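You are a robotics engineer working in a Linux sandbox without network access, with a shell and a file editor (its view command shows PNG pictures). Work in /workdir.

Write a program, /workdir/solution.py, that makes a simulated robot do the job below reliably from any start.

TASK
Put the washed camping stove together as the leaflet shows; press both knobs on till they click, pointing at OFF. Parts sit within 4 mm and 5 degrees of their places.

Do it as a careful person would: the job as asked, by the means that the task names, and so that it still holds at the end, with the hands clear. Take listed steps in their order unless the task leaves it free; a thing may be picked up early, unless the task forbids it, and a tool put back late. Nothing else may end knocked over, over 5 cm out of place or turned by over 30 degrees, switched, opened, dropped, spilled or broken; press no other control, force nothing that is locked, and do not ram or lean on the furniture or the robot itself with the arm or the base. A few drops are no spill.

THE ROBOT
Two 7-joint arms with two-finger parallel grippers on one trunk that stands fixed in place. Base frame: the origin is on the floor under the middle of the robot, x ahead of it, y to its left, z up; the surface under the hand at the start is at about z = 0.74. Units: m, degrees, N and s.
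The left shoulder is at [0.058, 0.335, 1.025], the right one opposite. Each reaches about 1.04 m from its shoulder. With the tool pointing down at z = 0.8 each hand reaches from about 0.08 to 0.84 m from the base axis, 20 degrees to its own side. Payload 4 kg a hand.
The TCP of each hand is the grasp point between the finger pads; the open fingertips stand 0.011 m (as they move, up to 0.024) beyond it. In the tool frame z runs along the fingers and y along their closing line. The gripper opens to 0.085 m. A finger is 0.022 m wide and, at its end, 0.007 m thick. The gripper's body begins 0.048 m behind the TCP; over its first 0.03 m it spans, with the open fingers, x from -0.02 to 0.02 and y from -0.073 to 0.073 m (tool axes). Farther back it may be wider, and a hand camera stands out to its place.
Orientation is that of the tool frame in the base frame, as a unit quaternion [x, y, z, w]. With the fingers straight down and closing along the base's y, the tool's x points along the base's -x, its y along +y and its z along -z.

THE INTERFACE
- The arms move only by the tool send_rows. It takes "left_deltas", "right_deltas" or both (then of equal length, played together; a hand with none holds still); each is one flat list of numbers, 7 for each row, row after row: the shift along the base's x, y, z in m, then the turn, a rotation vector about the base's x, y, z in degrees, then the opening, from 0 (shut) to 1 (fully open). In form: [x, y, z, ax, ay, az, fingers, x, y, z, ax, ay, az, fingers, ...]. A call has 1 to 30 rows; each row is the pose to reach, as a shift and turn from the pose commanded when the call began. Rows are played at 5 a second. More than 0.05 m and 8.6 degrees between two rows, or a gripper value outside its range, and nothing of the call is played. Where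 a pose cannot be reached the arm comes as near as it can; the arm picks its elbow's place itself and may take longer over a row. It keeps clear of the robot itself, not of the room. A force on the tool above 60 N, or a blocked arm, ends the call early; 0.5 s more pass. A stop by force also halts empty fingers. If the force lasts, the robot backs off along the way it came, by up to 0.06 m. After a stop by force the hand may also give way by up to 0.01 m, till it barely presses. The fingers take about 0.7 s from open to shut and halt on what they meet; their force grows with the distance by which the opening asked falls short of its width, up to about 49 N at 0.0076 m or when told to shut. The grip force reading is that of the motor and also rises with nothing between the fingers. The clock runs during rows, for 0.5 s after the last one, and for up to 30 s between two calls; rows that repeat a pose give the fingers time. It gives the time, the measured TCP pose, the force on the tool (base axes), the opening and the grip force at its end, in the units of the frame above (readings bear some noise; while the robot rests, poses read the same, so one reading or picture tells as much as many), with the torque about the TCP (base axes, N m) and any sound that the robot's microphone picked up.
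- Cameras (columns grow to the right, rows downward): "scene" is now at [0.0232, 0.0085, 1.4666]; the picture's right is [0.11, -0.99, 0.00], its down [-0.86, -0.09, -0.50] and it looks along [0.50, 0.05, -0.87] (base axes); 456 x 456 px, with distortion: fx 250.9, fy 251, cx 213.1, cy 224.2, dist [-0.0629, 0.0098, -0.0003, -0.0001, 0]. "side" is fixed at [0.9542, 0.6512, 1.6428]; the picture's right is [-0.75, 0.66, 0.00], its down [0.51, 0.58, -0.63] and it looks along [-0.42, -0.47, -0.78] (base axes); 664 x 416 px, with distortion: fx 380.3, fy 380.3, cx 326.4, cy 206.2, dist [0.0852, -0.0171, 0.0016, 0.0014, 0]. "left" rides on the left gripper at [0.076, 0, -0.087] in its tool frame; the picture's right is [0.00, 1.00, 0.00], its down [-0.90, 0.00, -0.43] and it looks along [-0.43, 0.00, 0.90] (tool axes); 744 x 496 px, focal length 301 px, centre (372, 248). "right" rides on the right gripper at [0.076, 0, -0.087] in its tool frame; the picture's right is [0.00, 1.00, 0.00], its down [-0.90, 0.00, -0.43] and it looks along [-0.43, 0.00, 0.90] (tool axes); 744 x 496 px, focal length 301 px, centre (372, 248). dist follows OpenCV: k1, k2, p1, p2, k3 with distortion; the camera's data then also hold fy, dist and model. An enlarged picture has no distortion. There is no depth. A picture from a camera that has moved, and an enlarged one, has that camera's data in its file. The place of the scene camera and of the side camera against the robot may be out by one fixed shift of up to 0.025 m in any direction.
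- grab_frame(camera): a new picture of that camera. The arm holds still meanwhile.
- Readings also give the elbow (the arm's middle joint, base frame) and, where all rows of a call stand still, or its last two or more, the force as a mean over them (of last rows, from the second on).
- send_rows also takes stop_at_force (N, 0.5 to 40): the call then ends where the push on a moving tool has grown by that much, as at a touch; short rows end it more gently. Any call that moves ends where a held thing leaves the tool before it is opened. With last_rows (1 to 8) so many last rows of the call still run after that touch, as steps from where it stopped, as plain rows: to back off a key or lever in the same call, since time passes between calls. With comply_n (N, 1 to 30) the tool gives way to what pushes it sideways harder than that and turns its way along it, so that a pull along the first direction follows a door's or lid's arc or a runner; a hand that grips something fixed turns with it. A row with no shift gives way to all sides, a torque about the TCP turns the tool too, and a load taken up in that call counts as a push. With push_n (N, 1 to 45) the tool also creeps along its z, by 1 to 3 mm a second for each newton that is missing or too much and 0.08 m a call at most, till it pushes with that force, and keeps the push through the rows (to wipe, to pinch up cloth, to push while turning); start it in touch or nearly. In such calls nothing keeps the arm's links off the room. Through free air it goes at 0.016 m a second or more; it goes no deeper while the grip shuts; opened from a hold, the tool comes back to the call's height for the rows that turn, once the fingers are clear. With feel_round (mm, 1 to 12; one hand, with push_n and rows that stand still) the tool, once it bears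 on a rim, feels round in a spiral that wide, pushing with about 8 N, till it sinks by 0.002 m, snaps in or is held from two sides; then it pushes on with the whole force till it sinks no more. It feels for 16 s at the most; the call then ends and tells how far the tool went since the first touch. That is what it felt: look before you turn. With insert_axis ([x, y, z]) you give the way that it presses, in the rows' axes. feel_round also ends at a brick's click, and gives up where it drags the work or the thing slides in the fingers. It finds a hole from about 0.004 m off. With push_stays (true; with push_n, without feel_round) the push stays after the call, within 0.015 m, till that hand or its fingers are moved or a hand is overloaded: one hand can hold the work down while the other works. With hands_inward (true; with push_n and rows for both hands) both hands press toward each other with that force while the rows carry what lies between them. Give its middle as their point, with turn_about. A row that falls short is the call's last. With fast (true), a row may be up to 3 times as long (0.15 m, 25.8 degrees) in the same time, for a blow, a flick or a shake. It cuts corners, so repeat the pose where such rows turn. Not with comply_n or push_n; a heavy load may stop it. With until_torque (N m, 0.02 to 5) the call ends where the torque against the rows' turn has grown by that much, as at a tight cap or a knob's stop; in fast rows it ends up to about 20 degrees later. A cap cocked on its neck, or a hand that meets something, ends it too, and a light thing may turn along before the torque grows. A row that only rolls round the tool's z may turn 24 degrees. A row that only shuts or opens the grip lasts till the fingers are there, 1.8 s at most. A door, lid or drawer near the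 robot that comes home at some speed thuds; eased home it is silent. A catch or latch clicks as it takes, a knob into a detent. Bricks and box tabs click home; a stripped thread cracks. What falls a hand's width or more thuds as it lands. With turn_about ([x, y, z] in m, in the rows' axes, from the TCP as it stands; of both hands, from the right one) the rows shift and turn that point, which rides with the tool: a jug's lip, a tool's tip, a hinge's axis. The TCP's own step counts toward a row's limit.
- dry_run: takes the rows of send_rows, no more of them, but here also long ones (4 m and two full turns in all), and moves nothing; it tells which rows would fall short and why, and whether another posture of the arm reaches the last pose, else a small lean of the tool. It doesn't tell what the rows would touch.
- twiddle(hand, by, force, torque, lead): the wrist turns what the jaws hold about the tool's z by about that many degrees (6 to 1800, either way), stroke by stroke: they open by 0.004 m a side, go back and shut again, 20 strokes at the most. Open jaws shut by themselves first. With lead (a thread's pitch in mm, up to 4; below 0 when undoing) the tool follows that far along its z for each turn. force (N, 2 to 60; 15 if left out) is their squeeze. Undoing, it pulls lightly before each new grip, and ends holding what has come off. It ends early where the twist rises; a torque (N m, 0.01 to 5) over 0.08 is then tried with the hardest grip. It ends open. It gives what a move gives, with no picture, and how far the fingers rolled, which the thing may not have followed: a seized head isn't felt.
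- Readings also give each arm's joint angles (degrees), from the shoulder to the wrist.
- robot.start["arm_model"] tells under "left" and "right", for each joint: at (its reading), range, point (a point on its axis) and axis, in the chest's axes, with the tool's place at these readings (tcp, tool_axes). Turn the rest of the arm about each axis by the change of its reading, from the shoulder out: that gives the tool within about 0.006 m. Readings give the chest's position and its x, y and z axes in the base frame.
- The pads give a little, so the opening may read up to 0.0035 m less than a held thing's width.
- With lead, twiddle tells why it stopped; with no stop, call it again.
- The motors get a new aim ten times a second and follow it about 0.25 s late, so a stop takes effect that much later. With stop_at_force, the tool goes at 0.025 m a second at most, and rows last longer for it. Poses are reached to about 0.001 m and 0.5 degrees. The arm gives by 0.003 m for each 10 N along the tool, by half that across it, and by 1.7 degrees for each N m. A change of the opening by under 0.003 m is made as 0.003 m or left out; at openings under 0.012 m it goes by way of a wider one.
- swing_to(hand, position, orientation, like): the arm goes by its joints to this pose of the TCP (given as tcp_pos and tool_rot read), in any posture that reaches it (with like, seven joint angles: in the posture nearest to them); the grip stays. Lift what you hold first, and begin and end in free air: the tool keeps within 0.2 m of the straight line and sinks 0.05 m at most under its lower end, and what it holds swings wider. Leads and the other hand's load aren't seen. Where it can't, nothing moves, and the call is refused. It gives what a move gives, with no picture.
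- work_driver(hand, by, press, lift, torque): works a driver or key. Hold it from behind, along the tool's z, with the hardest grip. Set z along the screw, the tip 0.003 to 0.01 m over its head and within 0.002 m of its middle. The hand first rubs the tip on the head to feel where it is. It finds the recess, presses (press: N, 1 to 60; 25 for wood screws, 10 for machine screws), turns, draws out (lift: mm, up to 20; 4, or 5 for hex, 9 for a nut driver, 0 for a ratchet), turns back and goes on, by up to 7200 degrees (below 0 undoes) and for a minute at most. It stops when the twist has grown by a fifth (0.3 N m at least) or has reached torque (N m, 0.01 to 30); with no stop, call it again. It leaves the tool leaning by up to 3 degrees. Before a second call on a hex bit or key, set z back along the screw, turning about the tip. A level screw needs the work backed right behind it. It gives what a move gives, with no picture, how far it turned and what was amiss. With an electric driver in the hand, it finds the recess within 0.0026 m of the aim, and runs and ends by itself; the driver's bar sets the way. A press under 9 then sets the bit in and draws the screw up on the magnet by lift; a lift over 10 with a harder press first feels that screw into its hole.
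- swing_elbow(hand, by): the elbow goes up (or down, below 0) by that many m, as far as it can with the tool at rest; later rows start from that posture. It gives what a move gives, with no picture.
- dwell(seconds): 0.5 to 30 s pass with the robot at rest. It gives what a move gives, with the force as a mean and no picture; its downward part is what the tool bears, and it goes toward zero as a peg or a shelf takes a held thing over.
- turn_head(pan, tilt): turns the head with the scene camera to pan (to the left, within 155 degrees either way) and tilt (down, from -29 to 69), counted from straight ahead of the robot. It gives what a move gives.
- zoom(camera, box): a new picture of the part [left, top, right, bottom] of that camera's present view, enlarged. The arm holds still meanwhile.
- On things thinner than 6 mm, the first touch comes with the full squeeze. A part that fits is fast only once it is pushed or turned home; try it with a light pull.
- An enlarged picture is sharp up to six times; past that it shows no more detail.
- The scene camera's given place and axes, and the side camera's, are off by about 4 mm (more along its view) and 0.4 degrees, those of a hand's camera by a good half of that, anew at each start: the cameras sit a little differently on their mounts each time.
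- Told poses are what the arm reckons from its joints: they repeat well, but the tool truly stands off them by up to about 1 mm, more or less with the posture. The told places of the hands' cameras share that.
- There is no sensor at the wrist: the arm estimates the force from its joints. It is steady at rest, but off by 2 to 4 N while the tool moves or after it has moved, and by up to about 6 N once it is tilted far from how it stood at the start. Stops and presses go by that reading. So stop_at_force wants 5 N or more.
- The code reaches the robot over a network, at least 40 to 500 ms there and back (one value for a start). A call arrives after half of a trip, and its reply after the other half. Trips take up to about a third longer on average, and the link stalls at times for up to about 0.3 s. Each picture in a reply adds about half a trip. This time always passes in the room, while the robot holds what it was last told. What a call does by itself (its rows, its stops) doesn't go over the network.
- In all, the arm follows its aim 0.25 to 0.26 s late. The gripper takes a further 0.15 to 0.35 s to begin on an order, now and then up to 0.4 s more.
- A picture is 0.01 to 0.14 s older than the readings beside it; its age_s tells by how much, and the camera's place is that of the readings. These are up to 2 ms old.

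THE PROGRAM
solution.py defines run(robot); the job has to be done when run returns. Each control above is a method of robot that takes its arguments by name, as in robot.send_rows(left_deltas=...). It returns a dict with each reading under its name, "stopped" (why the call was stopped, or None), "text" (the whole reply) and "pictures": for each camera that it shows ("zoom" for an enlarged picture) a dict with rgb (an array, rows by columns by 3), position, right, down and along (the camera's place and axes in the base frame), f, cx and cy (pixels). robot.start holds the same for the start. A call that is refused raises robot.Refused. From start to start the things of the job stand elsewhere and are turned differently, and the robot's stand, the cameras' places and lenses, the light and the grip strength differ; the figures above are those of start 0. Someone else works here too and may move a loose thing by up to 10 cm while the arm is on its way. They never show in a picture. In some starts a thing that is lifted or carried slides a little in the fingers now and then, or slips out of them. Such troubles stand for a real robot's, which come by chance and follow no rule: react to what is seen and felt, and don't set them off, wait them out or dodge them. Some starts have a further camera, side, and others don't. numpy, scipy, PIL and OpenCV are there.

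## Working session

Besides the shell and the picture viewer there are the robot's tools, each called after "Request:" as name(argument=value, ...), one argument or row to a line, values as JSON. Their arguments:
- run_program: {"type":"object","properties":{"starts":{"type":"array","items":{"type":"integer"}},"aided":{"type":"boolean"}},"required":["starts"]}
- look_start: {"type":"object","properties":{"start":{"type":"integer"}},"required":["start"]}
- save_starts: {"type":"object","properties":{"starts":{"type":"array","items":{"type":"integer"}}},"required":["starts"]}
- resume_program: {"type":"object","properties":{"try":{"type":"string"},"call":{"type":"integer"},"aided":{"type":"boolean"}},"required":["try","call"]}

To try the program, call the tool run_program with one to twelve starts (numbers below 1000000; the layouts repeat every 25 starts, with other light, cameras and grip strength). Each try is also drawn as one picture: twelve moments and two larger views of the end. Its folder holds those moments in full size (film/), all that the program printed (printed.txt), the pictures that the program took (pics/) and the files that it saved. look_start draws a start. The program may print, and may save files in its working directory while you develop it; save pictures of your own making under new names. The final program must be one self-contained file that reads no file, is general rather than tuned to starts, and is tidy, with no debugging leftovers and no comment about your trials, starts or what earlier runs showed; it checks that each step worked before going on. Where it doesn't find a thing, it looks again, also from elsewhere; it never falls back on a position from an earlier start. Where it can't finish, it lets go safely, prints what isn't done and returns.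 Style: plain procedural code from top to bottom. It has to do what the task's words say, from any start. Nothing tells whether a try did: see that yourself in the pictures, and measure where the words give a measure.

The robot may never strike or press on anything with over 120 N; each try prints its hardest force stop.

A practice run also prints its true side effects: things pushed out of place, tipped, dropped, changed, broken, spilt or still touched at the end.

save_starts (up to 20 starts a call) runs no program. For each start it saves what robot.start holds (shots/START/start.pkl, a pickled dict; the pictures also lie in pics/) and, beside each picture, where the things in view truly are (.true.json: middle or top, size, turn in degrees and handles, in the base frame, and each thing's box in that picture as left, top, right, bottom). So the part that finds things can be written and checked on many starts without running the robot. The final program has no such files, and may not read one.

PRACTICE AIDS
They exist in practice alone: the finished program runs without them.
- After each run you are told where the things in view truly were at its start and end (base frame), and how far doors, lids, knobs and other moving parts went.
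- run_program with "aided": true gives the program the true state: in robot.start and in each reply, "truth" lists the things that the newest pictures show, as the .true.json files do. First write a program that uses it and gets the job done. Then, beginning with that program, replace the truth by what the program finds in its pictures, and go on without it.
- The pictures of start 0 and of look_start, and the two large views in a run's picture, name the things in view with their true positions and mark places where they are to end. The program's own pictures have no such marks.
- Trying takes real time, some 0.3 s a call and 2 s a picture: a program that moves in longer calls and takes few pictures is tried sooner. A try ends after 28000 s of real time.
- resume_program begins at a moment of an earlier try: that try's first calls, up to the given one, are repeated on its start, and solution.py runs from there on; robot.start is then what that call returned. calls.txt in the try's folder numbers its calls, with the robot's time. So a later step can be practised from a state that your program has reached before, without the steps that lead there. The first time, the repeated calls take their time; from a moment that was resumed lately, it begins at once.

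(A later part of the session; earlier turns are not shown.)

```bash
cd /workdir && cat src/e_plan.py src/f_find.py
```

```text
# ---------------------------------------------------------------- choosing a grasp

def seat_of(part):
    x, y = (SPINDLE_X, SPINDLE_Y) if part.kind is KNOB else (CHANNEL_X, CHANNEL_Y) if part.kind is SHIELD else (0, JET_Y)
    return world.stove @ frame((x, y * part.side, part.kind.seat), 45 if part.kind is PAN else 0)


def on_stove(poses, margin=0.0):
    x, y, _ = np.moveaxis(place_of(inv(world.stove) @ poses), -1, 0)
    return (np.abs(x + 23) < 106 + margin) & (np.abs(y) < 195 + margin)


def obstacles(handled, spot):
    """Upright boxes with round corners, as (pose, half length, half width, corner radius, top); with the radius below
    zero, thin rings.

    The handled part is left out, and so is all that it is meant to sit on at the given spot.
    """
    boxes = []
    for side in (1, -1):
        boxes += [(world.stove @ shift(CHANNEL_X, CHANNEL_Y * side), 82, 7, 0, DECK + 24),
                  (world.stove @ shift(0, JET_Y * side), 0, 0, 10, DECK + 18),
                  (world.stove @ shift(SPINDLE_X, SPINDLE_Y * side), 0, 0, 3, DECK + 14)]
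    for part in world.parts:
        if part is not handled and part.pose is not None:
            size = (75, 5, 0) if part.kind is SHIELD else (0, 0, -55) if part.kind is DRIP else (0, 0, part.kind.radius)
            boxes.append((frame(middle_of(part.kind, part.pose), yaw_of(part.pose)), *size, heights_of(part.kind, part.pose).max() + 1))
    boxes = [box for box in boxes if gap_between(box[0], spot) > 6]
    boxes += [(part.home, 84, 18, 0, TABLE + 30) for part in world.parts if part.kind is SHIELD and part.home is not None]
    return boxes + [(world.stove @ shift(-23), 106, 195, 0, DECK)]


def leaflet_zone():
    """Boxes that fill the room behind the stove where the leaflet leans; it does not reach where a part has stood."""
    edges = world.leaflet_edges
    for part in world.parts:
        if part.pose is not None:
            x, y, _ = place_of(inv(world.stove) @ part.pose)
            if x + part.kind.radius > 190:
                side = 1 if y > 0 else -1
                edges[side] = min(edges[side], abs(y) - part.kind.radius - 15)
    middle, width = (edges[1] - edges[-1]) / 2, (edges[1] + edges[-1]) / 2
    return [(world.stove @ shift(250 + 17 * step, middle), 100, width, 0, TABLE + 35 * (step + 1)) for step in range(8)]


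def room_to(box, points):
    """For each set of points, the least distance to the box; below zero inside it."""
    pose, length, width, radius, top = box
    flat = np.abs((points[..., :2] - pose[:2, 3]) @ turn("z", yaw_of(pose))[:2, :2]) - (length, width)
    beside = norm(np.maximum(flat, 0), axis=-1) + np.minimum(flat.max(axis=-1), 0)
    beside = beside - radius if radius >= 0 else np.abs(beside + radius) - 2
    return np.maximum(beside, 2.5 * (points[..., 2] - top)).min(axis=-1)


def crowding(tools, opening, boxes):
    """A cost for each tool pose that grows as the hand comes close to anything."""
    points = apply(tools, gripper_points(opening))
    off_table = np.maximum(10 * (points[..., 2] - TABLE), world.table_edge - points[..., 0]).min(axis=-1)
    rooms = np.array([room_to(box, points) for box in boxes] + [off_table])
    cost = np.where(rooms < 1, np.inf, (np.maximum(10 - rooms, 0) / 3) ** 2).sum(axis=0)
    return cost + (np.maximum(10 - np.min([room_to(box, points) for box in leaflet_zone()], axis=0), 0) / 5) ** 2


def strain(hand, tools):
    """A cost for each tool pose that grows toward the limits of the arm."""
    wrist = place_of(tools) - WRIST_TO_TCP * tools[:, :3, 2]
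    offset = wrist - SHOULDER[hand]
    span = norm(offset, axis=1)
    ahead = bearing(hand, wrist)
    twist = np.abs(wrap(heading_of(tools) - ahead))
    knee = np.arccos(np.clip((FOREARM ** 2 + span ** 2 - UPPER_ARM ** 2) / (2 * FOREARM * span), -1, 1))
    slope = np.arcsin(offset[:, 2] / span) - knee
    forearm = np.c_[np.cos(slope) * cos(ahead), np.cos(slope) * sin(ahead), np.sin(slope)]
    bend = np.degrees(np.arccos(np.clip(np.sum(forearm * tools[:, :3, 2], axis=1), -1, 1)))
    across = np.maximum(-SIDE[hand] * ahead - 30, 0)
    cost = (twist / 80) ** 2 + (np.maximum(span - 670, 0) / 25) ** 2 + (across / 20) ** 2
    return np.where((span < 718) & (span > 310) & (twist < 140) & (bend < 105), cost, np.inf)


def grasps_for(kind, first_tilt, last_tilt):
    """The ways in which the fingers can hold a part that goes from one tilt to another, with the tool's pose in its frame."""
    holds, leans, faces = kind.holds, range(0, 46, 5), [np.eye(4)]
    if first_tilt > 10 and kind is SHIELD:
        holds, leans = holds + [SHIELD_CORNER], range(0, 76, 5)
    elif first_tilt > 10:
        leans = sorted(range(-60, 61, 5), key=abs)
        if can_roll(kind) and first_tilt + last_tilt > 240:
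            faces = [turned_over(kind)]
        elif can_roll(kind) and first_tilt + last_tilt > 110:
            leans, faces = leans[:11], [shift(z=kind.height / 2) @ turn("y", angle) @ shift(z=-14) for angle in (90, -90)]
    return [Record(hold=(x, y, z), lean=abs(lean),
                   grasp=face @ shift(x, y, z) @ stance(lean, roll) @ shift(8 * sin(lean), 0, -tip_length(kind.width)))
            for lean in leans for face in faces for x, y, z, roll in holds]


def plan(part, start, goal, tilt=0.0, kind=None):
    """The cheapest way to take the part at the start and put it down at the goal, tipped by the tilt; or None.

    It names the hand, the tool's pose in the part's frame, and the turn that the part gets against the goal.
    """
    kind, best, height = kind or part.kind, None, cruising_height()
    angles = np.arange(0, 360, 10)
    spins = np.array([turn("z", angle) for angle in angles])
    fitting = ((angles[:, None] - angles) % kind.symmetry == 0) & (angles[:, None] % kind.grip_step == 0)
    tip = shift(z=-heights_of(kind, turn("y", tilt)).min() if tilt else 0) @ turn("y", tilt)
    ends = [(poses, obstacles(part, end), shift(z=height - heights_of(kind, poses[0]).min()), kind.width + 2 * gap)
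            for end, poses, gap in ((start, start @ spins, kind.gap), (goal, goal @ spins @ tip, min(kind.gap, 4)))]
    for option in grasps_for(kind, tilt_of(start), abs(tilt)):
        if best and option.lean / 8 > best.cost:
            break
        tight = [crowding(poses @ option.grasp, opening, nearby) for poses, nearby, _, opening in ends]
        for hand in HANDS if np.isfinite(np.min(tight, axis=1)).all() else ():
            costs = [np.maximum(strain(hand, poses @ option.grasp), strain(hand, up @ poses @ option.grasp)) for poses, _, up, _ in ends]
            total = np.where(fitting, (tight[0] + costs[0])[:, None] + tight[1] + costs[1], np.inf)
            total += option.lean / 8 + (option.lean / 25) ** 4
            first, last = np.unravel_index(np.argmin(total), total.shape)
            if total[first, last] < (best.cost if best else np.inf):
                best = Record(cost=total[first, last], part=part, hand=hand, hold=option.hold, lean=option.lean,
                              grasp=spins[first] @ option.grasp, goal=goal, spin=spins[last] @ tip @ inv(spins[first]))
    return best


def cheapest(ways):
    return min(filter(None, ways), key=lambda way: way.cost, default=None)


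def clear_spot(part):
    """A place on the table with much room round it, before the shoulder on the part's side."""
    xs, ys = np.arange(world.table_edge + 80, world.stove[0, 3], 20), world.stove[1, 3] + np.arange(-460, 461, 20)
    spots = np.array([(x, y, TABLE) for x in xs for y in ys])
    room = np.min([room_to(box, spots[:, None]) for box in obstacles(part, shift())], axis=0)
    remoteness = norm(spots[:, :2] - (560, np.copysign(330, part.pose[1, 3])), axis=1)
    return spots[np.argmax(np.minimum(room, 140) - remoteness / 10)]


def plan_rescue(part):
    """The way to put a stray part on a clear spot: upright if the hand can turn so far, else as nearly so as it can."""
    spot, ways = frame(clear_spot(part)), []
    for tilt in (0, 40, -40, 75, -75, 180) if can_roll(part.kind) else (0,):
        way = plan(part, part.pose, spot, tilt) if -30 < tilt_of(part.pose) - abs(tilt) < 120 else None
        if way:
            way.cost += abs(tilt) / 4
            ways.append(way)
    return cheapest(ways)


def plan_slide(part):
    """The level shifts by which a lying shield gets past everything to stand out over the table's front edge."""
    points, boxes, options = apply(part.pose, SHIELD.solid.edges[::3, 0]), obstacles(part, shift()), []
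    forward = world.table_edge + 24 - middle_of(SHIELD, part.pose)[0]
    for along in range(-240, 241, 60):
        end = shift(forward, along) @ laid_flat(part.pose)
        way = plan(part, end, seat_of(part)) if abs(end[1, 3] - world.stove[1, 3]) < 520 else None
        for aside in range(-100, 101, 20) if way else ():
            steps = np.array([(0, 0, 0), (0, aside, 0), (forward, aside, 0), (forward, along, 0)])
            track = np.concatenate([np.linspace(a, b, int(norm(b - a) / 10) + 1) for a, b in zip(steps, steps[1:])])
            rubbing = sum(np.maximum(8 - room_to(box, points + track[:, None]), 0).sum() for box in boxes)
            options.append(Record(cost=way.cost + rubbing / 4 + len(track) / 8, steps=steps))
    return cheapest(options)


# ---------------------------------------------------------------- finding things

def set_up(robot):
    world.robot, world.reading = robot, robot.start
    world.opening = {hand: FULL_OPENING for hand in HANDS}
    world.wrist_sense, world.camera, world.stove, world.table_edge, world.carried = {}, {}, None, None, None
    world.leaflet_edges = {1: 320.0, -1: 320.0}
    for hand in HANDS:
        model, shot = robot.start["arm_model"][hand], robot.start["pictures"][hand]
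        world.wrist_sense[hand] = -np.sign(np.dot(model["axis"][6], model["tool_axes"][2]))
        told = shift(*np.multiply(shot["position"], 1000))
        told[:3, :3] = Rotation.from_matrix(np.c_[shot["right"], shot["down"], shot["along"]]).as_matrix()
        world.camera[hand] = Record(mount=inv(tool_pose(hand)) @ told, focus=shot["f"], calibrated=False,
                                    size=np.array(shot["rgb"].shape[1::-1]), tint=np.median(warmth_of(shot["rgb"] * 1.0)))
    pairs = ([DRIP] * 2, BODIES, FLAMES, CAPS, [PAN] * 2, [KNOB] * 2, [SHIELD] * 2)
    world.parts = [Record(kind=kind, side=side, pose=None, last_seen=None, home=None, done=False, tries=0)
                   for pair in pairs for kind, side in zip(pair, (1, -1))]


def calibrate(hand):
    """Find from the open finger pads how the camera truly sits on the hand."""
    camera, shape = world.camera[hand], finger_shape(grip_width(hand))
    picture = take_picture(hand, place_of(tool_pose(hand) @ shift(z=-5)), 45)
    picture.free[3:-3, 3:-3] = 1
    steps = np.mgrid[-6:6.1:0.75, -7.5:7.6:0.75, -14:14.1:2].reshape(3, -1).T @ camera.mount[:3, :3].T
    fit = locate(shape, picture, picture.tool @ motion(np.c_[steps, 0 * steps]), 0.75, (5, 5, 5, 0.2, 0.2, 0.2))
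    if fit.quality > 0.6:
        camera.mount, camera.calibrated = inv(fit.pose) @ picture.pose, True


def overview(offset=0):
    """Pictures of the whole table from both hands."""
    pictures = []
    for hand in HANDS:
        rise(hand, 40)
        world.opening[hand] = FULL_OPENING
    rows = ((500, 12), (620, 18), (740, 28))
    for y, (x, lean) in [(450, row) for row in rows] + [(160, row) for row in rows[::-1]]:
        travel({hand: [frame((x + offset, (y + offset) * SIDE[hand], TABLE + 420)) @ stance(lean) @ shift(*-CAMERA_PLACE)]
                for hand in HANDS})
        for hand in HANDS:
            if not world.camera[hand].calibrated:
                calibrate(hand)
            pictures.append(take_picture(hand))
    for hand in HANDS:
        world.camera[hand].tint = np.percentile(np.concatenate(
            [warmth_of(picture.colour)[picture.free > 0] for picture in pictures if picture.hand == hand]), 75)
    return pictures


def find_stove(pictures):
    fits = []
    for picture in pictures:
        if abs(picture.pose[1, 3]) < 300:
            rough = best_poses(STOVE, [picture], sweep(STOVE, picture, DECK, 3, range(-12, 13, 3)), 4, 1, 1)[0]
            fits.append(locate(STOVE, picture, poses_round(rough.pose, 4.5, 1.5, (-1, 0, 1)), 1.5, (5, 5, 3, 0, 0, 3)))
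    fits = [fit for fit in fits if fit.quality > 0.55]
    if not fits:
        return False
    best = max(fits, key=lambda fit: fit.quality)
    steps = [step_of(inv(best.pose) @ fit.pose) for fit in fits if gap_between(fit.pose, best.pose) < 6]
    pose = best.pose @ motion(np.median(steps, axis=0))
    stove = frame((*place_of(pose)[:2], DECK), yaw_of(pose))
    if world.stove is None or gap_between(stove, world.stove) > 3:
        for part in world.parts:
            if part.done:
                part.pose = stove @ inv(world.stove) @ part.pose
        world.stove = stove
    lines = poses_round(stove @ shift(-300, 0, TABLE - DECK), (130, 0), 1)
    world.table_edge = best_poses(TABLE_EDGE, pictures, lines, 1.5, 1, 1)[0].pose[0, 3]
    return True


def candidates(kind, pictures, count):
    """The best fits of such a part standing on the table."""
    level, grain, turns = (TABLE + 4, 4, range(0, 180, 5)) if kind is SHIELD else (TABLE, 2, (0,))
    rough = []
    for picture in pictures:
        poses = sweep(kind.outline, picture, level, grain, turns)
        rough += best_poses(kind.outline, [picture], poses, 1.5 * grain, count, kind.radius)
    rough = [fit for fit in rough if not on_stove(fit.pose, 10)]
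    chosen = []
    for fit in sorted(rough, key=lambda fit: -fit.score):
        if len(chosen) < 2 * count and sum(gap_between(fit.pose, other.pose) < kind.radius for other in chosen) < 2:
            chosen.append(fit)
    return [pin_down(kind, fit.picture, fit.pose, 5, 1.5) for fit in chosen]


def spacing(kind):
    """The room that such a part takes for itself round its middle."""
    return 18 if kind is SHIELD else 0.75 * kind.radius


def find_parts(pictures):
    """Give each missing part the best fit that no other part has."""
    missing = [part for part in world.parts if part.pose is None]
    fits = [(kind, fit) for kind in KINDS if any(part.kind is kind for part in missing)
            for fit in candidates(kind, pictures, kind.count + 2)]
    for kind, fit in sorted(fits, key=lambda pair: -pair[1].quality):
        waiting = [part for part in missing if part.kind is kind and part.pose is None]
        taken = any(gap_between(part.pose, fit.pose) < spacing(kind) + spacing(part.kind)
                    for part in world.parts if part.pose is not None)
        if waiting and not taken and fit.quality > 0.62:
            part = max(waiting, key=lambda part: part.side * (fit.pose[1, 3] - world.stove[1, 3]))
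            part.pose = fit.pose
    for kind in KINDS:
        pair = [part for part in missing if part.kind is kind and part.pose is not None]
        if len(pair) == 2 and pair[0].pose[1, 3] < pair[1].pose[1, 3]:
            pair[0].pose, pair[1].pose = pair[1].pose, pair[0].pose
    for part in missing:
        if part.pose is not None and (part.home is None or part.kind is SHIELD):
            part.home = part.pose


def survey():
    """Find the stove and all parts whose place is not known, from other viewpoints too if need be."""
    for offset in (0, 50, -30):
        pictures = overview(offset)
        if find_stove(pictures) or world.stove is not None:
            find_parts(pictures)
            if all(part.pose is not None for part in world.parts):
                return
    if world.stove is None:
        raise Trouble("the stove was not found")


def look_down_on(spot, height, aside=0, slant=0):
    """A picture from above, from a little aside or slanting, taken by the hand that gets there best."""
    views = []
    for hand in HANDS:
        leans = np.arange(5, 46, 5)
        tools = np.array([frame(spot, bearing(hand, spot)) @ shift(-height * np.tan(np.radians(lean - 11)), aside, height)
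                          @ stance(lean) @ shift(*-CAMERA_PLACE) for lean in leans])
        costs = strain(hand, tools) + crowding(tools, FULL_OPENING, obstacles(None, shift())) + np.abs(leans - 12 - slant) / 8
        views.append((costs.min() + abs(spot[1] - SHOULDER[hand][1]) / 500, hand, tools[costs.argmin()]))
    _, hand, tool = min(views, key=lambda view: view[0])
    make_room_for(hand)
    rise(hand, 10)
    world.opening[hand] = FULL_OPENING
    move(hand, tool)
    return take_picture(hand)


def landings(kind, spot, reach, count=200000):
    """Poses in which a part may have come to rest round the spot: on a face, on its side, or leaning."""
    pick = np.random.default_rng(0)
    usual = (90,) if kind is SHIELD else (0, 90, 180) if can_roll(kind) else (0,)
    tilt = pick.choice(usual, count) + pick.normal(size=count) * pick.choice((0, 0, 18) if can_roll(kind) else (0, 15, 45), count)
    spin = pick.normal(size=count) * pick.choice((0, 0, 12) if kind is SHIELD else (180,), count)
    poses = np.tile(np.eye(4), (count, 1, 1))
    poses[:, :3, :3] = Rotation.from_euler("ZXZ", np.c_[pick.uniform(0, 360, count), tilt, spin], degrees=True).as_matrix()
    poses[:, :2, 3] = spot[:2] + reach * pick.normal(size=(count, 2))
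    ground = np.where(on_stove(poses, -5), DECK + pick.uniform(0, 22, count), TABLE + pick.choice((0, 0, 0, 6), count))
    poses = poses @ shift(z=-kind.height / 2)
    poses[:, 2, 3] += ground - heights_of(kind, poses).min(axis=1)
    return poses


def find_tumbled(kind, pictures, poses):
    """The pose, in any attitude, at which all the pictures show such a part best where no other one is; or None."""
    middle, others = shift(z=kind.height / 2), [part for part in world.parts if part.pose is not None]
    for narrowing, count in ((1, 60), (0.75, 30), (0.55, 12), (0.4, 6), (0.4, 1)):
        grain, middles = narrowing * (2 + kind.radius / 14), poses @ middle
        likely = heights_of(kind, poses).min(axis=1) > np.where(on_stove(middles), DECK - 12, TABLE - 4)
        for other in others:
            likely &= norm(place_of(middles) - middle_of(other.kind, other.pose), axis=1) > (7 if other.done else 16)
        fits = best_poses(kind.solid, pictures, poses[likely], grain, count, grain)
        spread = np.repeat((0.7 * grain, 0.8 * np.degrees(grain / kind.radius)), 3)
        poses = np.concatenate([scatter(fit.pose @ middle, spread, 9000 // count) for fit in fits]) @ inv(middle)
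    return fits[0].pose if fits[0].score > 0.45 else None


def confirm(kind, hand, pose):
    """The fit of a part at this pose in an enlarged picture; one that rests on the table is fitted as doing so."""
    picture = take_picture(hand, middle_of(kind, pose), kind.radius + 20)
    fit = pin_tumbled(kind, picture, pose)
    if kind is SHIELD and heights_of(kind, fit.pose).max() < TABLE + 10:
        spread = (3, 0, 3, 0, 2, 0)
        return locate(kind.solid, picture, scatter(laid_flat(fit.pose), spread, 1000), 1.2, spread)
    if kind is not SHIELD and upright_on_table(fit.pose):
        level = pin_down(kind, picture, frame((*place_of(fit.pose)[:2], TABLE), yaw_of(fit.pose)), 4, 1.2)
        return level if level.quality > fit.quality - 0.05 else fit
    return fit


def search(part):
    """Find a part again that is not where it was: near there however it lies, or else standing anywhere."""
    if part.last_seen is not None:
        kind, spot = part.kind, np.r_[place_of(part.last_seen)[:2], TABLE]
        pictures = [look_down_on(spot, 320, aside, slant) for aside, slant in ((-120, 0), (0, 25), (120, 0))]
        find_parts(pictures)
        standing = np.empty((0, 4, 4)) if part.pose is None else scatter(part.pose, (2, 1, 1, 2, 1, 1), 1000)
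        if kind is SHIELD and len(standing) and best_poses(SHEET, pictures, standing, 1.5, 1, 1)[0].score > 0.55:
            return
        part.pose = None
        for reach in (55, 140):
            guess = find_tumbled(kind, pictures, np.concatenate([standing, landings(kind, spot, reach)]))
            if guess is not None:
                view = look_down_on(middle_of(kind, guess), 260, np.copysign(70, guess[1, 3] - world.stove[1, 3]))
                fit = confirm(kind, view.hand, guess)
                if fit.quality > 0.6:
                    part.pose = fit.pose
                    return
    part.tries += 8
    survey()


def lose(part, last_seen):
    part.pose, part.last_seen, part.done = None, last_seen, False
```

```bash
cd /workdir && cat src/g_job.py src/z_log.py dev/snap.py dev/drop.py
```

```text
# ---------------------------------------------------------------- the steps of the job

def stack_on(side):
    """The burner's parts that are on so far, from the body upward."""
    return [part for part in world.parts if part.done and part.side == side and part.kind in BODIES + FLAMES + CAPS]


def holds(hand, kind):
    return max(kind.width - 3.5, 1) < grip_width(hand) < kind.width + 5


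def look_closely(hand, part):
    """The pose of the part before the fingers."""
    kind, pose = part.kind, part.pose
    if upright_on_table(pose) and (part.last_seen is None or kind is SHIELD):
        fit, needed = pin_down(kind, take_picture(hand, middle_of(kind, pose), kind.radius + 25), pose, 12, 1.2), 0.68
    elif kind is SHIELD:
        return pose
    else:
        fit, needed = confirm(kind, hand, pose), 0.6
    if fit.quality < needed:
        lose(part, pose)
        raise Trouble("it is not where it was")
    if upright_on_table(fit.pose):
        part.home = fit.pose
    return fit.pose


def take(part, choose_way):
    """Pick the part up, choosing the way anew if it turns out to lie differently; returns that way."""
    for _ in range(3):
        way = choose_way()
        if way is None:
            lose(part, part.pose)
            raise Trouble("no hand can take it where it lies")
        kind, hand, expected = part.kind, way.hand, part.pose
        tool = expected @ way.grasp
        back = shift(z=kind.height - way.hold[2] + 15) if tilt_of(expected) < 10 else shift(*-45 * tool[:3, 2])
        make_room_for(hand)
        rise(hand, 10)
        world.opening[hand] = kind.width + 2 * kind.gap
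        cross_to(hand, shift(z=max(sag_of(hand, back @ tool), 0)) @ back @ tool)
        move(hand, back @ tool, pace=25)
        part.pose = look_closely(hand, part)
        if gap_between(part.pose, expected) < 6 and angle_between(part.pose, expected) < 12:
            break
    else:
        raise Trouble("it does not stay in place")
    tool = part.pose @ way.grasp
    settle(hand, back @ tool, 0.8)
    feel_along(hand, place_of(tool) - place_of(tool_pose(hand)), 10, 5)
    if norm(place_of(tool) - place_of(tool_pose(hand))) < (3 if upright_on_table(part.pose) else 5):
        set_grip(hand, 0)
        if holds(hand, kind):
            way.held = inv(tool_pose(hand)) @ part.pose
            way.held[1, 3] = inv(way.grasp)[1, 3]
            world.carried = way
            return way
        set_grip(hand, kind.width + 2 * kind.gap)
    move(hand, back @ tool, pace=25)
    lose(part, part.pose)
    raise Trouble("the fingers missed it")


def look_in_hand(way):
    """Measure how the part sits in the fingers now."""
    kind, tool = way.part.kind, tool_pose(way.hand)
    if not holds(way.hand, kind):
        raise Trouble("it is not in the fingers")
    if kind is not SHIELD:
        picture = take_picture(way.hand, middle_of(kind, tool @ way.held), kind.radius + 18)
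        tilt = 1.2 if can_roll(kind) else 2.5
        fit = pin_loosely(kind, picture, tool @ way.held, (2, 2, 3, tilt, tilt), in_hand=True)
        if fit.quality < 0.55:
            raise Trouble("it can't be made out in the fingers")
        way.held = inv(tool) @ fit.pose


def look_at_seat(part, hand):
    """The part's seat, measured on what it is to sit on."""
    kind, seat, stack = part.kind, seat_of(part), stack_on(part.side)
    if kind is KNOB or kind is SHIELD or not stack:
        shape, height = SPINDLE if kind is KNOB else CHANNEL if kind is SHIELD else JET, 0
    else:
        shape, height = stack[-1].kind.shape, stack[-1].kind.seat
    base = seat @ shift(z=height - kind.seat)
    picture = take_picture(hand, place_of(base @ shift(z=10)), np.abs(shape.edges[:, 0, :2]).max() + 18)
    fit = locate(shape, picture, poses_round(base, 5.6, 0.7), 0.8, (2, 2, 0.4, 0, 0, 0.3 if kind is SHIELD else 0), base)
    if fit.quality < 0.6:
        raise Trouble("its seat is not to be seen")
    # The cap has the play of all that is under it, the body only its own.
    middle = (place_of(fit.pose) + place_of(stack[0].pose)) / 2 if kind is PAN else place_of(fit.pose)
    return frame((*middle[:2], seat[2, 3]), yaw_of(fit.pose))


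def put_on_seat(way):
    """Carry the part to its seat and lower it till it is down on it; returns the seat as it was seen."""
    part, kind, hand = way.part, way.part.kind, way.hand
    aside = (-40 - 2 * min(way.lean, 45), 25 * part.side) if kind is SHIELD else (-60, 0)
    aside = np.subtract(aside, (way.hold[0], 0.85 * way.hold[1]))
    for nudge in ((0, 0), (0, 0), (1, 0), (-1, 0), (0, 1), (0, -1)):
        rise(hand)
        tool = aloft(hand, seat_of(part) @ way.spin @ inv(way.held))
        cross_to(hand, shift(*turn("z", heading_of(tool))[:2, :2] @ aside) @ tool, pace=30)
        look_in_hand(way)
        seat = look_at_seat(part, hand)
        tool = seat @ shift(*np.multiply(nudge, (3 if kind is SHIELD else 1, 1))) @ way.spin @ inv(way.held)
        ready = shift(z=kind.entry + 7) @ tool
        move(hand, aloft(hand, tool), ready, pace=25)
        settle(hand, ready, 0.35)
        feel_down(hand, kind.entry + 14, 8)
        if tool_pose(hand)[2, 3] - tool[2, 3] < (10 if kind is SHIELD else 2.2):
            return seat
    raise Trouble("it does not go down on its seat")


def put_on_table(way, pose):
    """Set the held part down gently in this pose, away from its seat."""
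    hand, kind, tool = way.hand, way.part.kind, pose @ inv(way.held)
    rise(hand)
    cross_to(hand, aloft(hand, tool), pace=30)
    move(hand, shift(z=kind.entry + 10) @ tool, pace=25)
    feel_down(hand, kind.entry + 18, 8)
    let_go(hand, kind)
    lose(way.part, pose)


def let_go(hand, kind):
    set_grip(hand, max(13, kind.width + 8))
    world.carried = None
    rise(hand, 12)


def check_seat(part, hand, seat):
    """Look whether the part sits as it should, and note where it is."""
    kind = part.kind
    picture = take_picture(hand, middle_of(kind, seat), kind.radius + 25)
    fit = pin_loosely(kind, picture, seat, (3, 1, 2, 3, 1) if kind is SHIELD else (2, 2, 1.5, 1.5, 1.5))
    off = step_of(inv(seat) @ fit.pose)
    seated = (fit.quality > 0.55 and norm(off[:3]) < (5 if kind is SHIELD else 3.5) and abs(off[5]) < 3.5
              and tilt_of(fit.pose) < (7 if kind is SHIELD else 3.5))
    part.pose = fit.pose if seated else seat
    return seated


def press_knob(part, hand):
    """Press the knob down with the shut fingertips, harder and harder, till it clicks."""
    top = seat_of(part)[2, 3] + KNOB.height
    tool = frame((*place_of(part.pose)[:2], top + tip_length(0)), bearing(hand, place_of(part.pose))) @ stance(0)
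    world.opening[hand] = 0
    move(hand, aloft(hand, tool), shift(z=8) @ tool, pace=25)
    settle(hand, shift(z=8) @ tool, 0.5)
    rest = push_on(hand)
    clicked = False
    if feel_down(hand, 14, 6, 2):
        while not clicked and push_on(hand) - rest < 50 and tool_pose(hand)[2, 3] > tool[2, 3] - 5:
            stopped = play({hand: [shift(z=-1.5) @ tool_pose(hand)] * 2})
            clicked = bool(world.reading.get("heard"))
            if stopped:
                break
    rise(hand, 8)
    if not clicked:
        raise Trouble("it does not click")


def slide_to_edge(part):
    """Press on a shield that lies on the table and draw it till its end stands out over the front edge."""
    slide, start = plan_slide(part), frame(middle_of(SHIELD, part.pose) - (0, 0, 1.5))
    way = slide and plan(part, start, shift(*slide.steps[-1]) @ start, kind=FINGERTIPS)
    lose(part, start)
    if way is None:
        raise Trouble("no hand can take it where it lies")
    hand, tool = way.hand, start @ way.grasp
    make_room_for(hand)
    rise(hand, 10)
    world.opening[hand] = 0
    cross_to(hand, aloft(hand, tool))
    move(hand, shift(z=12) @ tool, pace=25)
    feel_down(hand, 24, 8)
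    pressing = tool_pose(hand)
    travel({hand: [shift(*step) @ pressing for step in slide.steps]}, 12, push_n=12)
    rise(hand)
    part.last_seen = shift(*slide.steps[-1]) @ start


def fit_part(part):
    way = take(part, lambda: plan(part, part.pose, seat_of(part)))
    hand, seat = way.hand, put_on_seat(way)
    part.pose = seat
    let_go(hand, part.kind)
    if part.kind is SHIELD:
        move(hand, shift(y=-70 * part.side, z=30) @ tool_pose(hand))
    part.done = check_seat(part, hand, seat)
    if part.done and part.kind is KNOB:
        part.done = False
        press_knob(part, hand)
        part.done = check_seat(part, hand, seat @ shift(z=-1))
    if not part.done:
        lose(part, seat)
        raise Trouble("it does not sit right")


def attend_to(part):
    """Do the next thing that this part needs."""
    if part.pose is None:
        search(part)
    elif upright_on_table(part.pose):
        fit_part(part)
    elif part.kind is not SHIELD:
        way = take(part, lambda: plan_rescue(part))
        put_on_table(way, way.goal @ way.spin)
    elif abs(part.pose[2, 1]) > 0.75 and not on_stove(part.pose) and not plan(part, part.pose, seat_of(part)):
        slide_to_edge(part)
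    else:
        fit_part(part)


def free_hand():
    """Put what a hand still holds back on the table, or note where it has fallen."""
    way = world.carried
    try:
        if holds(way.hand, way.part.kind):
            put_on_table(way, way.goal @ way.spin if not on_stove(way.goal) else way.part.home)
    except Trouble as trouble:
        print(f"The {name_of(way.part)}: {trouble}")
    if world.carried:
        if holds(way.hand, way.part.kind):
            feel_down(way.hand, tool_pose(way.hand)[2, 3] - TABLE, 8, 10)
            set_grip(way.hand, way.part.kind.width + 12)
        world.carried = None
        lose(way.part, tool_pose(way.hand) @ way.held)
        world.robot.dwell(seconds=1)


def inspect(side):
    """Look from above whether the uppermost parts on this side are still in place."""
    done = [part for part in world.parts if part.done and part.side == side]
    burner = [part for part in done if part.kind not in (KNOB, SHIELD)]
    doubtful = [part for part in done if part.kind in (PAN, KNOB, SHIELD)] + [part for part in burner if part.kind is not PAN][-1:]
    for aside in (0, 70 * side):
        picture = look_down_on(place_of(world.stove @ shift(-30, 90 * side)), 270, aside)
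        doubtful = [part for part in doubtful if not check_seat(part, picture.hand, part.pose)]
        if not doubtful:
            break
    for part in doubtful:
        print(f"The {name_of(part)} is out of place.")
        lose(part, part.pose)
        if part.kind not in (KNOB, SHIELD):
            burner[-1].done = False
    return not doubtful


def name_of(part):
    return f"{part.kind.name} ({'left' if part.side > 0 else 'right'})"


def work_through():
    """Fit the parts in their order till all are on and have been seen to stay so.

    Parts that have gone astray come first, and after any trouble near the stove what is on it is looked over.
    """
    unsure = set()
    while True:
        waiting = [part for part in world.parts if not part.done]
        astray = [part for part in waiting if part.pose is not None and not upright_on_table(part.pose)]
        astray += [part for part in waiting if part.pose is None and part.last_seen is not None and not astray]
        if unsure and not astray:
            side = unsure.pop()
            if not inspect(side):
                unsure.add(side)
            continue
        if not waiting:
            return
        part = astray[-1] if astray else waiting[0]
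        part.tries += 1
        if part.tries > 24:
            raise Trouble(f"Giving up on the {name_of(part)}.")
        try:
            attend_to(part)
            if all(part.done for part in world.parts):
                unsure = {1, -1}
        except Trouble as trouble:
            print(f"The {name_of(part)}: {trouble}")
            if any(on_stove(tool_pose(hand), 60) for hand in HANDS):
                unsure.add(part.side)
            if world.carried:
                free_hand()


def run(robot):
    set_up(robot)
    try:
        survey()
        work_through()
    except Trouble as trouble:
        print(trouble)
    for hand in HANDS:
        try:
            park(hand)
        except Trouble as trouble:
            print(f"The {hand} hand could not be parked: {trouble}")
    left = [name_of(part) for part in world.parts if not part.done]
    print("Not done: " + ", ".join(left) if left else "The stove is put together.")


import os as _os, pickle as _pk, sys as _sys, time as _time
np.set_printoptions(suppress=True,precision=1,linewidth=200)
_prepare=prepare; _n=[0]; _run=run; _calls=[0]
_TN={'knob':'stove knob'}
def _true(kind,near):
    T=getattr(world,'truth',None) or []
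    c=[t for t in T if t['name']==_TN.get(kind.name,kind.name)]
    if not c: return ''
    t=min(c,key=lambda t:norm(np.array(t['centre'][:2])*1e3-place_of(near)[:2]))
    e=middle_of(kind,near)-np.array(t['centre'])*1e3
    return 'err %s'%e+(' yaw %.1f'%wrap(yaw_of(near)-t['yaw']-(45 if kind is PAN else 90),kind.symmetry) if kind.symmetry>10 else '')+' tilt %.1f/%s'%(tilt_of(near),t['tilt'])
class _Spy:
    def __init__(s,r): s._r=r; s.start=r.start; s.Refused=r.Refused
    def __getattr__(s,k):
        def f(**kw):
            _calls[0]+=1; r=getattr(s._r,k)(**kw)
            if r.get('pictures'):
                T=r.get('truth'); world.truth=T['things'] if isinstance(T,dict) else T
            for l in r['text'].split('\n'):
                if 'heard' in l: print('   [%s (%r) at %s in %s]'%(l,r.get('heard'),r.get('clock'),_sys._getframe(2).f_code.co_name))
            if k=='send_rows' and 'short' in r['text']: print('   SHORT',[l for l in r['text'].split('\n') if 'short' in l][:2],[(h,r[h+'_joint angles'],np.round(np.multiply(r[h+'_tcp_pos'],1e3))) for h in HANDS if h+'_deltas' in kw])
            if r.get('stopped') and 'stop_at_force' not in kw: print('   STOPPED',r['stopped'],r.get('clock'),[(h,np.round(np.multiply(r[h+'_tcp_pos'],1e3))) for h in HANDS if h+'_deltas' in kw])
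            return r
        return f
def _stack():
    f=_sys._getframe(1); names=[]; part=None
    while f:
        if f.f_code.co_name[0] not in '_<' and f.f_globals is globals(): names.append(f.f_code.co_name)
        if part is None and f.f_code.co_name in ('attend_to','fit_part','search','check_seat') : part=f.f_locals.get('part')
        f=f.f_back
    return names,part
def prepare(shot,hand,tool,opening):
    d={k:v for k,v in shot.items() if k!='rgb'}; d['png']=cv2.imencode('.png',shot['rgb'])[1]
    names,part=_stack()
    tag=names[2]+(' '+part.kind.name if part else '')
    state=dict(camera={h:vars(c).copy() for h,c in world.camera.items()},stove=world.stove,edge=world.table_edge,parts=[(p.pose,p.home,p.done) for p in world.parts],part=part and [p is part for p in world.parts].index(True),held=getattr(world,'carried',None) and world.carried.held)
    _pk.dump(dict(shot=d,hand=hand,tool=tool,opening=opening,truth=getattr(world,'truth',None),tag=tag,clock=world.reading['clock'],state=state),open('pic%03d.pkl'%_n[0],'wb')); _n[0]+=1
    return _prepare(shot,hand,tool,opening)
def _wrap(name,after):
    fn=globals()[name]
    def _g(*a,**k):
        r=fn(*a,**k); after(r,*a); return r
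    globals()[name]=_g
_last=[None]
_wrap('locate',lambda r,*a:_last.__setitem__(0,r))
def _q(): return '#%03d q%.2f'%(_n[0]-1,_last[0].quality)
_wrap('calibrate',lambda r,h:print('calib',h,_q(),place_of(world.camera[h].mount)))
_wrap('find_stove',lambda r,p:print('stove',r,None if world.stove is None else (place_of(world.stove),round(yaw_of(world.stove),2),round(world.table_edge-world.stove[0,3],1)),[round(c.tint,2) for c in world.camera.values()]))
_wrap('find_parts',lambda r,p:print('found #%03d'%(_n[0]-1),'; '.join('%s %s'%(''.join(w[0] for w in q.kind.name.split()),'MISSING' if q.pose is None else place_of(q.pose)[:2].round()) for q in world.parts if not q.done)))
def _ws(r): return r and (r.hand,'lean %.0f'%r.lean,'cost %.1f'%r.cost)
_take=take
def take(part,choose):
    def _c():
        r=choose(); print('==',name_of(part),'t=%.0f'%world.reading['clock'],_ws(r),'' if upright_on_table(part.pose) else 'TILT %.0f goal %s'%(tilt_of(part.pose),r and round(tilt_of(r.goal@r.spin)))); return r
    return _take(part,_c)
_wrap('plan_slide',lambda r,p:print('== slide',r and (round(r.cost,1),r.steps[2:,:2].round().tolist())))
_wrap('find_tumbled',lambda r,k,*a:print('  tumbled',k.name,None if r is None else _true(k,r)))
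_wrap('confirm',lambda r,k,h,p:print('  confirm #%03d q%.2f'%(_n[0]-1,r.quality),'stands' if upright_on_table(r.pose) else 'stray',place_of(inv(world.stove)@r.pose).round(),_true(k,r.pose)))
_wrap('look_closely',lambda r,h,p:print('  low',_q(),'NOT THERE' if r is None else (place_of(r)-place_of(p.pose),_true(p.kind,r))))
_wrap('look_in_hand',lambda r,w:print('  hand',_q(),'w %.1f'%grip_width(w.hand),step_of(w.grasp@w.held),_true(w.part.kind,tool_pose(w.hand)@w.held)))
_wrap('look_at_seat',lambda r,p,h:print('  seat',_q(),step_of(inv(seat_of(p))@r)[[0,1,5]]))
_wrap('check_seat',lambda r,p,h,s:print('  check',p.kind.name.replace(' ','_'),_q(),'ok' if r else 'BAD',step_of(inv(s)@_last[0].pose),_true(p.kind,_last[0].pose)))
def _fd(r,h,*a):
    f=_sys._getframe(2)
    while f.f_code.co_name=='feel_down': f=f.f_back
    L=f.f_locals
    if 'tool' in L: print('  down in',f.f_code.co_name,r,place_of(tool_pose(h))-place_of(L['tool']),'F',world.reading[h+'_force']) if r or f.f_code.co_name!='take' else None
_wrap('feel_along',_fd)
_rise=rise
def rise(hand,*a):
    f=_sys._getframe(1)
    if f.f_code.co_name=='press_knob': print('  pressed',world.reading[hand+'_force'],place_of(tool_pose(hand))-place_of(f.f_locals['tool']))
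    return _rise(hand,*a)
_attend=attend_to
def attend_to(part):
    s={k:v for k,v in vars(world).items() if k not in('robot','reading','parts','truth')}
    s['parts']=[{k:v for k,v in vars(p).items() if k!='kind'} for p in world.parts]
    _os.path.exists('snap%04d.pkl'%_calls[0]) or _pk.dump(s,open('snap%04d.pkl'%_calls[0],'wb')); print('-- call',_calls[0],name_of(part))
    return _attend(part)
def run(robot):
    import io,contextlib,traceback
    with open('log.txt','w') as f, contextlib.redirect_stdout(f):
        try: _run(_Spy(robot))
        except Exception: traceback.print_exc(file=f)
        print('END t=%.0f cpu=%.0f'%(world.reading['clock'],_time.process_time()))
    print(''.join(open('log.txt').readlines()[-2:]))


_set_up=set_up
def set_up(robot):
    robot.start=dict(robot.start); robot.start['pictures']=_pk.load(open('/workdir/shots/0/start.pkl','rb'))['pictures']
    if 'arm_model' not in robot.start: robot.start['arm_model']=_pk.load(open('/workdir/shots/0/start.pkl','rb'))['arm_model']
    _set_up(robot)
    s=_pk.load(open('/workdir/runs/%s/snap%04d.pkl'%_SNAP,'rb')); _calls[0]=_SNAP[1]
    for p,v in zip(world.parts,s.pop('parts')): vars(p).update(v)
    vars(world).update(s); _sv[0]=True
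_sv=[False]; _survey=survey
def survey():
    if _sv[0]: _sv[0]=False; return
    _survey()


_rng=np.random.default_rng(int(abs(1e6*np.sin(_time.time()*1e3))))
_take2=take; _had=set()
def take(part,choose):
    way=_take2(part,choose); way.fall=1e9
    i=[p is part for p in world.parts].index(True)
    if i not in _had and _rng.random()<_P[i//2]: way.fall=_rng.uniform(*_RANGE)
    _had.add(i); return way
_play=play
def play(paths,**options):
    way=world.carried
    if not way or way.hand not in paths or options or not hasattr(way,'fall'): return _play(paths,**options)
    hand=way.hand; poses=paths[hand]; start=tool_pose(hand)
    d=np.cumsum(norm(np.diff([place_of(p) for p in [start]+poses],axis=0),axis=1))
    if d[-1]<way.fall:
        way.fall-=d[-1]; return _play(paths)
    k=int(np.argmax(d>=way.fall)); way.fall=1e9; poses=(poses+poses[-1:]*3)[:min(k+3,30)]; numbers=[]
    for i,pose in enumerate(poses):
        rotation = Rotation.from_matrix(pose[:3, :3] @ start[:3, :3].T).as_rotvec(degrees=True)
        numbers += [*(place_of(pose) - place_of(start)) / 1000, *rotation, 0 if i<k else min(way.part.kind.width+14,85)/85]
    world.reading=world.robot.send_rows(**{hand+'_deltas':[float(v) for v in numbers]})
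    _play({hand:[tool_pose(hand)]*5})
    print('DROP',name_of(way.part),place_of(inv(world.stove)@tool_pose(hand)@way.held).round())
    return 'the held thing left the tool'
```

```bash
cd /workdir && ls runs/026_start4 | grep -v '^pic' | head -60; grep -n "" runs/026_start4/log.txt | sed -n 1,200p | cut -c1-200 | tail -90; sed -n '205,240p' runs/026_start4/calls.txt | cut -c1-150
```

```text
calls.txt
film
film.png
log.txt
printed.txt
snap0021.pkl
snap0040.pkl
snap0060.pkl
snap0070.pkl
snap0082.pkl
snap0099.pkl
snap0116.pkl
snap0121.pkl
snap0133.pkl
snap0141.pkl
snap0153.pkl
snap0166.pkl
snap0178.pkl
snap0192.pkl
snap0203.pkl
snap0215.pkl
snap0230.pkl
snap0244.pkl
snap0260.pkl
snap0274.pkl
snap0290.pkl
snap0304.pkl
snap0320.pkl
snap0334.pkl
snap0349.pkl
snap0363.pkl
snap0378.pkl
snap0392.pkl
snap0407.pkl
snap0421.pkl
snap0436.pkl
snap0450.pkl
snap0465.pkl
snap0479.pkl
snap0494.pkl
snap0508.pkl
snap0524.pkl
solution.py
111:The small flame ring (right): the right arm fell short of its goal
112:  down in put_on_table True [-0.1 -0.   0. ] F [-1.1, 2.5, 1.3]
113:-- call 290 small flame ring (right)
114:found #089 sfr [ 465. -126.]; lbc [529. 527.]; sbc [ 431. -377.]; ps [695. 296.]; ps [ 765. -303.]; k [475.  13.]; k [468. -56.]; ws [668. 429.]; ws [ 722. -457.]
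115:  confirm #091 q0.89 stands [-208. -125.  -58.] err [-0.5  0.2  0.1] tilt 0.0/0
116:  check small_burner_body #093 q0.98 ok [-0.7 -0.5  0.1  0.1  0.1 -0. ] err [-0.6 -0.7  0.1] tilt 0.3/0
117:-- call 304 small flame ring (right)
118:== small flame ring (right) t=602 ('right', 'lean 0', 'cost 0.1') 
119:  confirm #094 q0.94 stands [-208. -126.  -58.] err [ 0.3 -0.3  0.2] tilt 0.0/0
120:  low #094 q0.94 (array([ 0.8, -0.5,  0.2]), 'err [ 0.3 -0.3  0.2] tilt 0.0/0')
121:  hand #095 q0.93 w 40.7 [-0.4 -0.2 -0.1  0.3 -0.1 -0.1] err [ 0.4 -0.3 -0.4] tilt 0.3/0
122:  seat #096 q0.96 [-0.5  0.2  0. ]
123:The small flame ring (right): the right arm fell short of its goal
124:  down in put_on_table True [-0.   1.1 -0.2] F [-0.5, 0.7, 1.2]
125:-- call 320 small flame ring (right)
126:found #099 sfr [ 466. -126.]; lbc [529. 527.]; sbc [ 431. -377.]; ps [695. 296.]; ps [ 765. -303.]; k [475.  13.]; k [468. -56.]; ws [668. 429.]; ws [ 722. -457.]
127:  confirm #101 q0.88 stands [-208. -125.  -58.] err [-0.7 -0.2  0.1] tilt 0.0/0
128:  check small_burner_body #103 q0.97 ok [ 0.5  0.3 -0.  -0.  -0.   0. ] err [-0.1 -0.4  0.1] tilt 0.2/0
129:-- call 334 small flame ring (right)
130:== small flame ring (right) t=659 ('right', 'lean 0', 'cost 0.1') 
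131:  confirm #104 q0.93 stands [-207. -125.  -58.] err [-0.4 -0.2  0. ] tilt 0.0/0
132:  low #104 q0.93 (array([ 0.3, -0.1, -0.1]), 'err [-0.4 -0.2  0. ] tilt 0.0/0')
133:  hand #105 q0.93 w 40.7 [-0.7 -0.3  0.2  0.4 -0.3  0.1] err [ 0.4 -0.2 -0.2] tilt 0.5/0
134:  seat #106 q0.97 [-0.4  0.1  0. ]
135:The small flame ring (right): the right arm fell short of its goal
136:  down in put_on_table True [-0.  1.  0.] F [0.1, 0.7, 1.9]
137:-- call 349 small flame ring (right)
138:found #109 sfr [ 466. -124.]; lbc [529. 527.]; sbc [ 431. -377.]; ps [695. 296.]; ps [ 765. -303.]; k [475.  13.]; k [468. -56.]; ws [668. 429.]; ws [ 722. -457.]
139:  confirm #111 q0.89 stands [-207. -124.  -58.] err [-0.6 -0.1  0.1] tilt 0.0/0
140:  check small_burner_body #113 q0.97 ok [ 0.4  0.2  0.2 -0.1 -0.1 -0. ] err [ 0.3 -0.2  0.3] tilt 0.3/0
141:-- call 363 small flame ring (right)
142:== small flame ring (right) t=715 ('right', 'lean 0', 'cost 0.1') 
143:  confirm #114 q0.94 stands [-207. -124.  -58.] err [ 0.  -0.1 -0.1] tilt 0.0/0
144:  low #114 q0.94 (array([ 0.6, -0.1, -0.2]), 'err [ 0.  -0.1 -0.1] tilt 0.0/0')
145:  hand #115 q0.92 w 40.7 [-0.2 -0.1 -0.9  0.2 -0.4 -0. ] err [-0.2 -0.3 -0.2] tilt 0.6/0
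146:  seat #116 q0.95 [-1. -0.  0.]
147:The small flame ring (right): the right arm fell short of its goal
148:  down in put_on_table True [-0.8  0.   0.1] F [0.8, 0.8, 1.5]
149:-- call 378 small flame ring (right)
150:found #119 sfr [ 467. -124.]; lbc [529. 527.]; sbc [ 431. -377.]; ps [695. 296.]; ps [ 765. -303.]; k [475.  13.]; k [468. -56.]; ws [668. 429.]; ws [ 722. -457.]
151:  confirm #121 q0.88 stands [-206. -123.  -58.] err [-0.6  0.5  0.1] tilt 0.0/0
152:  check small_burner_body #123 q0.97 ok [-0.4  0.2 -0.2  0.1  0.1 -0. ] err [-0.1 -0.   0. ] tilt 0.3/0
153:-- call 392 small flame ring (right)
154:== small flame ring (right) t=771 ('right', 'lean 0', 'cost 0.1') 
155:  confirm #124 q0.93 stands [-206. -123.  -58.] err [-0.5  0.1  0.1] tilt 0.0/0
156:  low #124 q0.93 (array([ 0.1, -0.5,  0. ]), 'err [-0.5  0.1  0.1] tilt 0.0/0')
157:  hand #125 q0.93 w 40.7 [-0.4 -0.2 -0.   0.  -0.2 -0.1] err [ 0.1 -0.5  0.5] tilt 0.6/0
158:  seat #126 q0.96 [-0.3  0.2  0. ]
159:The small flame ring (right): the right arm fell short of its goal
160:  down in put_on_table True [ 0.9  0.2 -0.3] F [-1.8, 1.2, 1.9]
161:-- call 407 small flame ring (right)
162:found #129 sfr [ 467. -123.]; lbc [529. 527.]; sbc [ 431. -377.]; ps [695. 296.]; ps [ 765. -303.]; k [475.  13.]; k [468. -56.]; ws [668. 429.]; ws [ 722. -457.]
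163:  confirm #131 q0.88 stands [-205. -123.  -58.] err [-0.5 -0.7  0.2] tilt 0.0/0
164:  check small_burner_body #133 q0.97 ok [ 0.3  0.3  0.1 -0.1 -0.  -0.1] err [0.2 0.3 0.2] tilt 0.4/0
165:-- call 421 small flame ring (right)
166:== small flame ring (right) t=826 ('right', 'lean 0', 'cost 0.1') 
167:  confirm #134 q0.93 stands [-205. -123.  -58.] err [-0.5 -0.3 -0.1] tilt 0.0/0
168:  low #134 q0.93 (array([ 0.1,  0.4, -0.3]), 'err [-0.5 -0.3 -0.1] tilt 0.0/0')
169:  hand #135 q0.93 w 40.7 [ 0.1  0.2 -0.5  0.5 -0.3 -0.1] err [-0.4 -0.2 -0.4] tilt 0.4/0
170:  seat #136 q0.97 [-0.7 -0.1  0. ]
171:The small flame ring (right): the right arm fell short of its goal
172:  down in put_on_table True [-0.8  0.7  0.1] F [-0.1, 0.5, 1.6]
173:-- call 436 small flame ring (right)
174:found #139 sfr [ 467. -121.]; lbc [529. 527.]; sbc [ 431. -377.]; ps [695. 296.]; ps [ 765. -303.]; k [475.  13.]; k [468. -56.]; ws [668. 429.]; ws [ 722. -457.]
175:  confirm #141 q0.90 stands [-206. -122.  -58.] err [-0.2 -0.6  0. ] tilt 0.0/0
176:  check small_burner_body #143 q0.97 ok [-0.7 -0.5  0.1  0.1  0.  -0. ] err [-0.4 -0.1  0.2] tilt 0.3/0
177:-- call 450 small flame ring (right)
178:== small flame ring (right) t=882 ('right', 'lean 0', 'cost 0.1') 
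179:  confirm #144 q0.93 stands [-206. -122.  -58.] err [ 0.2 -0.5 -0.1] tilt 0.0/0
180:  low #144 q0.93 (array([ 0.4,  0.1, -0.2]), 'err [ 0.2 -0.5 -0.1] tilt 0.0/0')
181:  hand #145 q0.94 w 40.7 [ 0.4  0.2 -0.4  0.3 -0.6  0.4] err [-0.5  0.6  0.4] tilt 0.5/0
182:  seat #146 q0.96 [-0.5  0.5  0. ]
183:The small flame ring (right): the right arm fell short of its goal
184:  down in put_on_table True [0.2 0.5 0. ] F [0.8, 0.8, 1.7]
185:-- call 465 small flame ring (right)
186:found #149 sfr [ 467. -121.]; lbc [529. 527.]; sbc [ 431. -377.]; ps [695. 296.]; ps [ 765. -303.]; k [475.  13.]; k [468. -56.]; ws [668. 429.]; ws [ 722. -457.]
187:  confirm #151 q0.88 stands [-205. -121.  -58.] err [-0.4  0.4  0.1] tilt 0.0/0
188:  check small_burner_body #153 q0.97 ok [ 0.6  0.3 -0.2  0.1 -0.  -0. ] err [ 0.2  0.2 -0. ] tilt 0.2/0
189:-- call 479 small flame ring (right)
190:== small flame ring (right) t=938 ('right', 'lean 0', 'cost 0.2') 
191:  confirm #154 q0.93 stands [-205. -121.  -58.] err [-0.3  0.1 -0. ] tilt 0.0/0
192:  low #154 q0.93 (array([ 0.1, -0.3, -0.2]), 'err [-0.3  0.1 -0. ] tilt 0.0/0')
193:  hand #155 q0.93 w 41.4 [-0.  -0.1 -0.1 -0.1 -0.3 -0.1] err [-0.5  0.4 -0.1] tilt 0.6/0
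194:  seat #156 q0.97 [-0.3  0.1  0. ]
195:The small flame ring (right): the right arm fell short of its goal
196:  down in put_on_table True [-0.9  0.  -0.1] F [-1.2, 0.3, 1.7]
197:-- call 494 small flame ring (right)
198:found #159 sfr [ 467. -120.]; lbc [529. 527.]; sbc [ 431. -377.]; ps [695. 296.]; ps [ 765. -303.]; k [475.  13.]; k [468. -56.]; ws [668. 429.]; ws [ 722. -457.]
199:  confirm #161 q0.87 stands [-206. -121.  -58.] err [ 0.2 -0.2  0.1] tilt 0.0/0
200:  check small_burner_body #163 q0.98 ok [ 0.  -0.1 -0.   0.2 -0.  -0. ] err [ 0.2  0.  -0.1] tilt 0.2/0
205 410.9 s send_rows
206 411.3 s grab_frame
207 415.0 s send_rows
208 419.9 s send_rows
209 420.3 s grab_frame
210 422.7 s send_rows
211 423.1 s grab_frame
212 428.5 s send_rows
213 432.2 s send_rows
214 432.6 s grab_frame
215 433.2 s zoom
216 435.3 s send_rows
217 437.2 s send_rows
218 437.6 s zoom
219 439.9 s send_rows
220 442.0 s send_rows
221 444.3 s send_rows
222 446.6 s send_rows
223 447.0 s zoom
224 447.7 s zoom
225 449.4 s send_rows
226 452.1 s send_rows
227 454.2 s send_rows
228 456.4 s send_rows
229 458.3 s send_rows
230 460.6 s send_rows
231 462.7 s send_rows
232 463.1 s grab_frame
233 466.8 s send_rows
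234 471.6 s send_rows
235 472.0 s grab_frame
236 474.6 s send_rows
237 475.0 s grab_frame
238 480.4 s send_rows
239 484.1 s send_rows
240 484.5 s grab_frame
```

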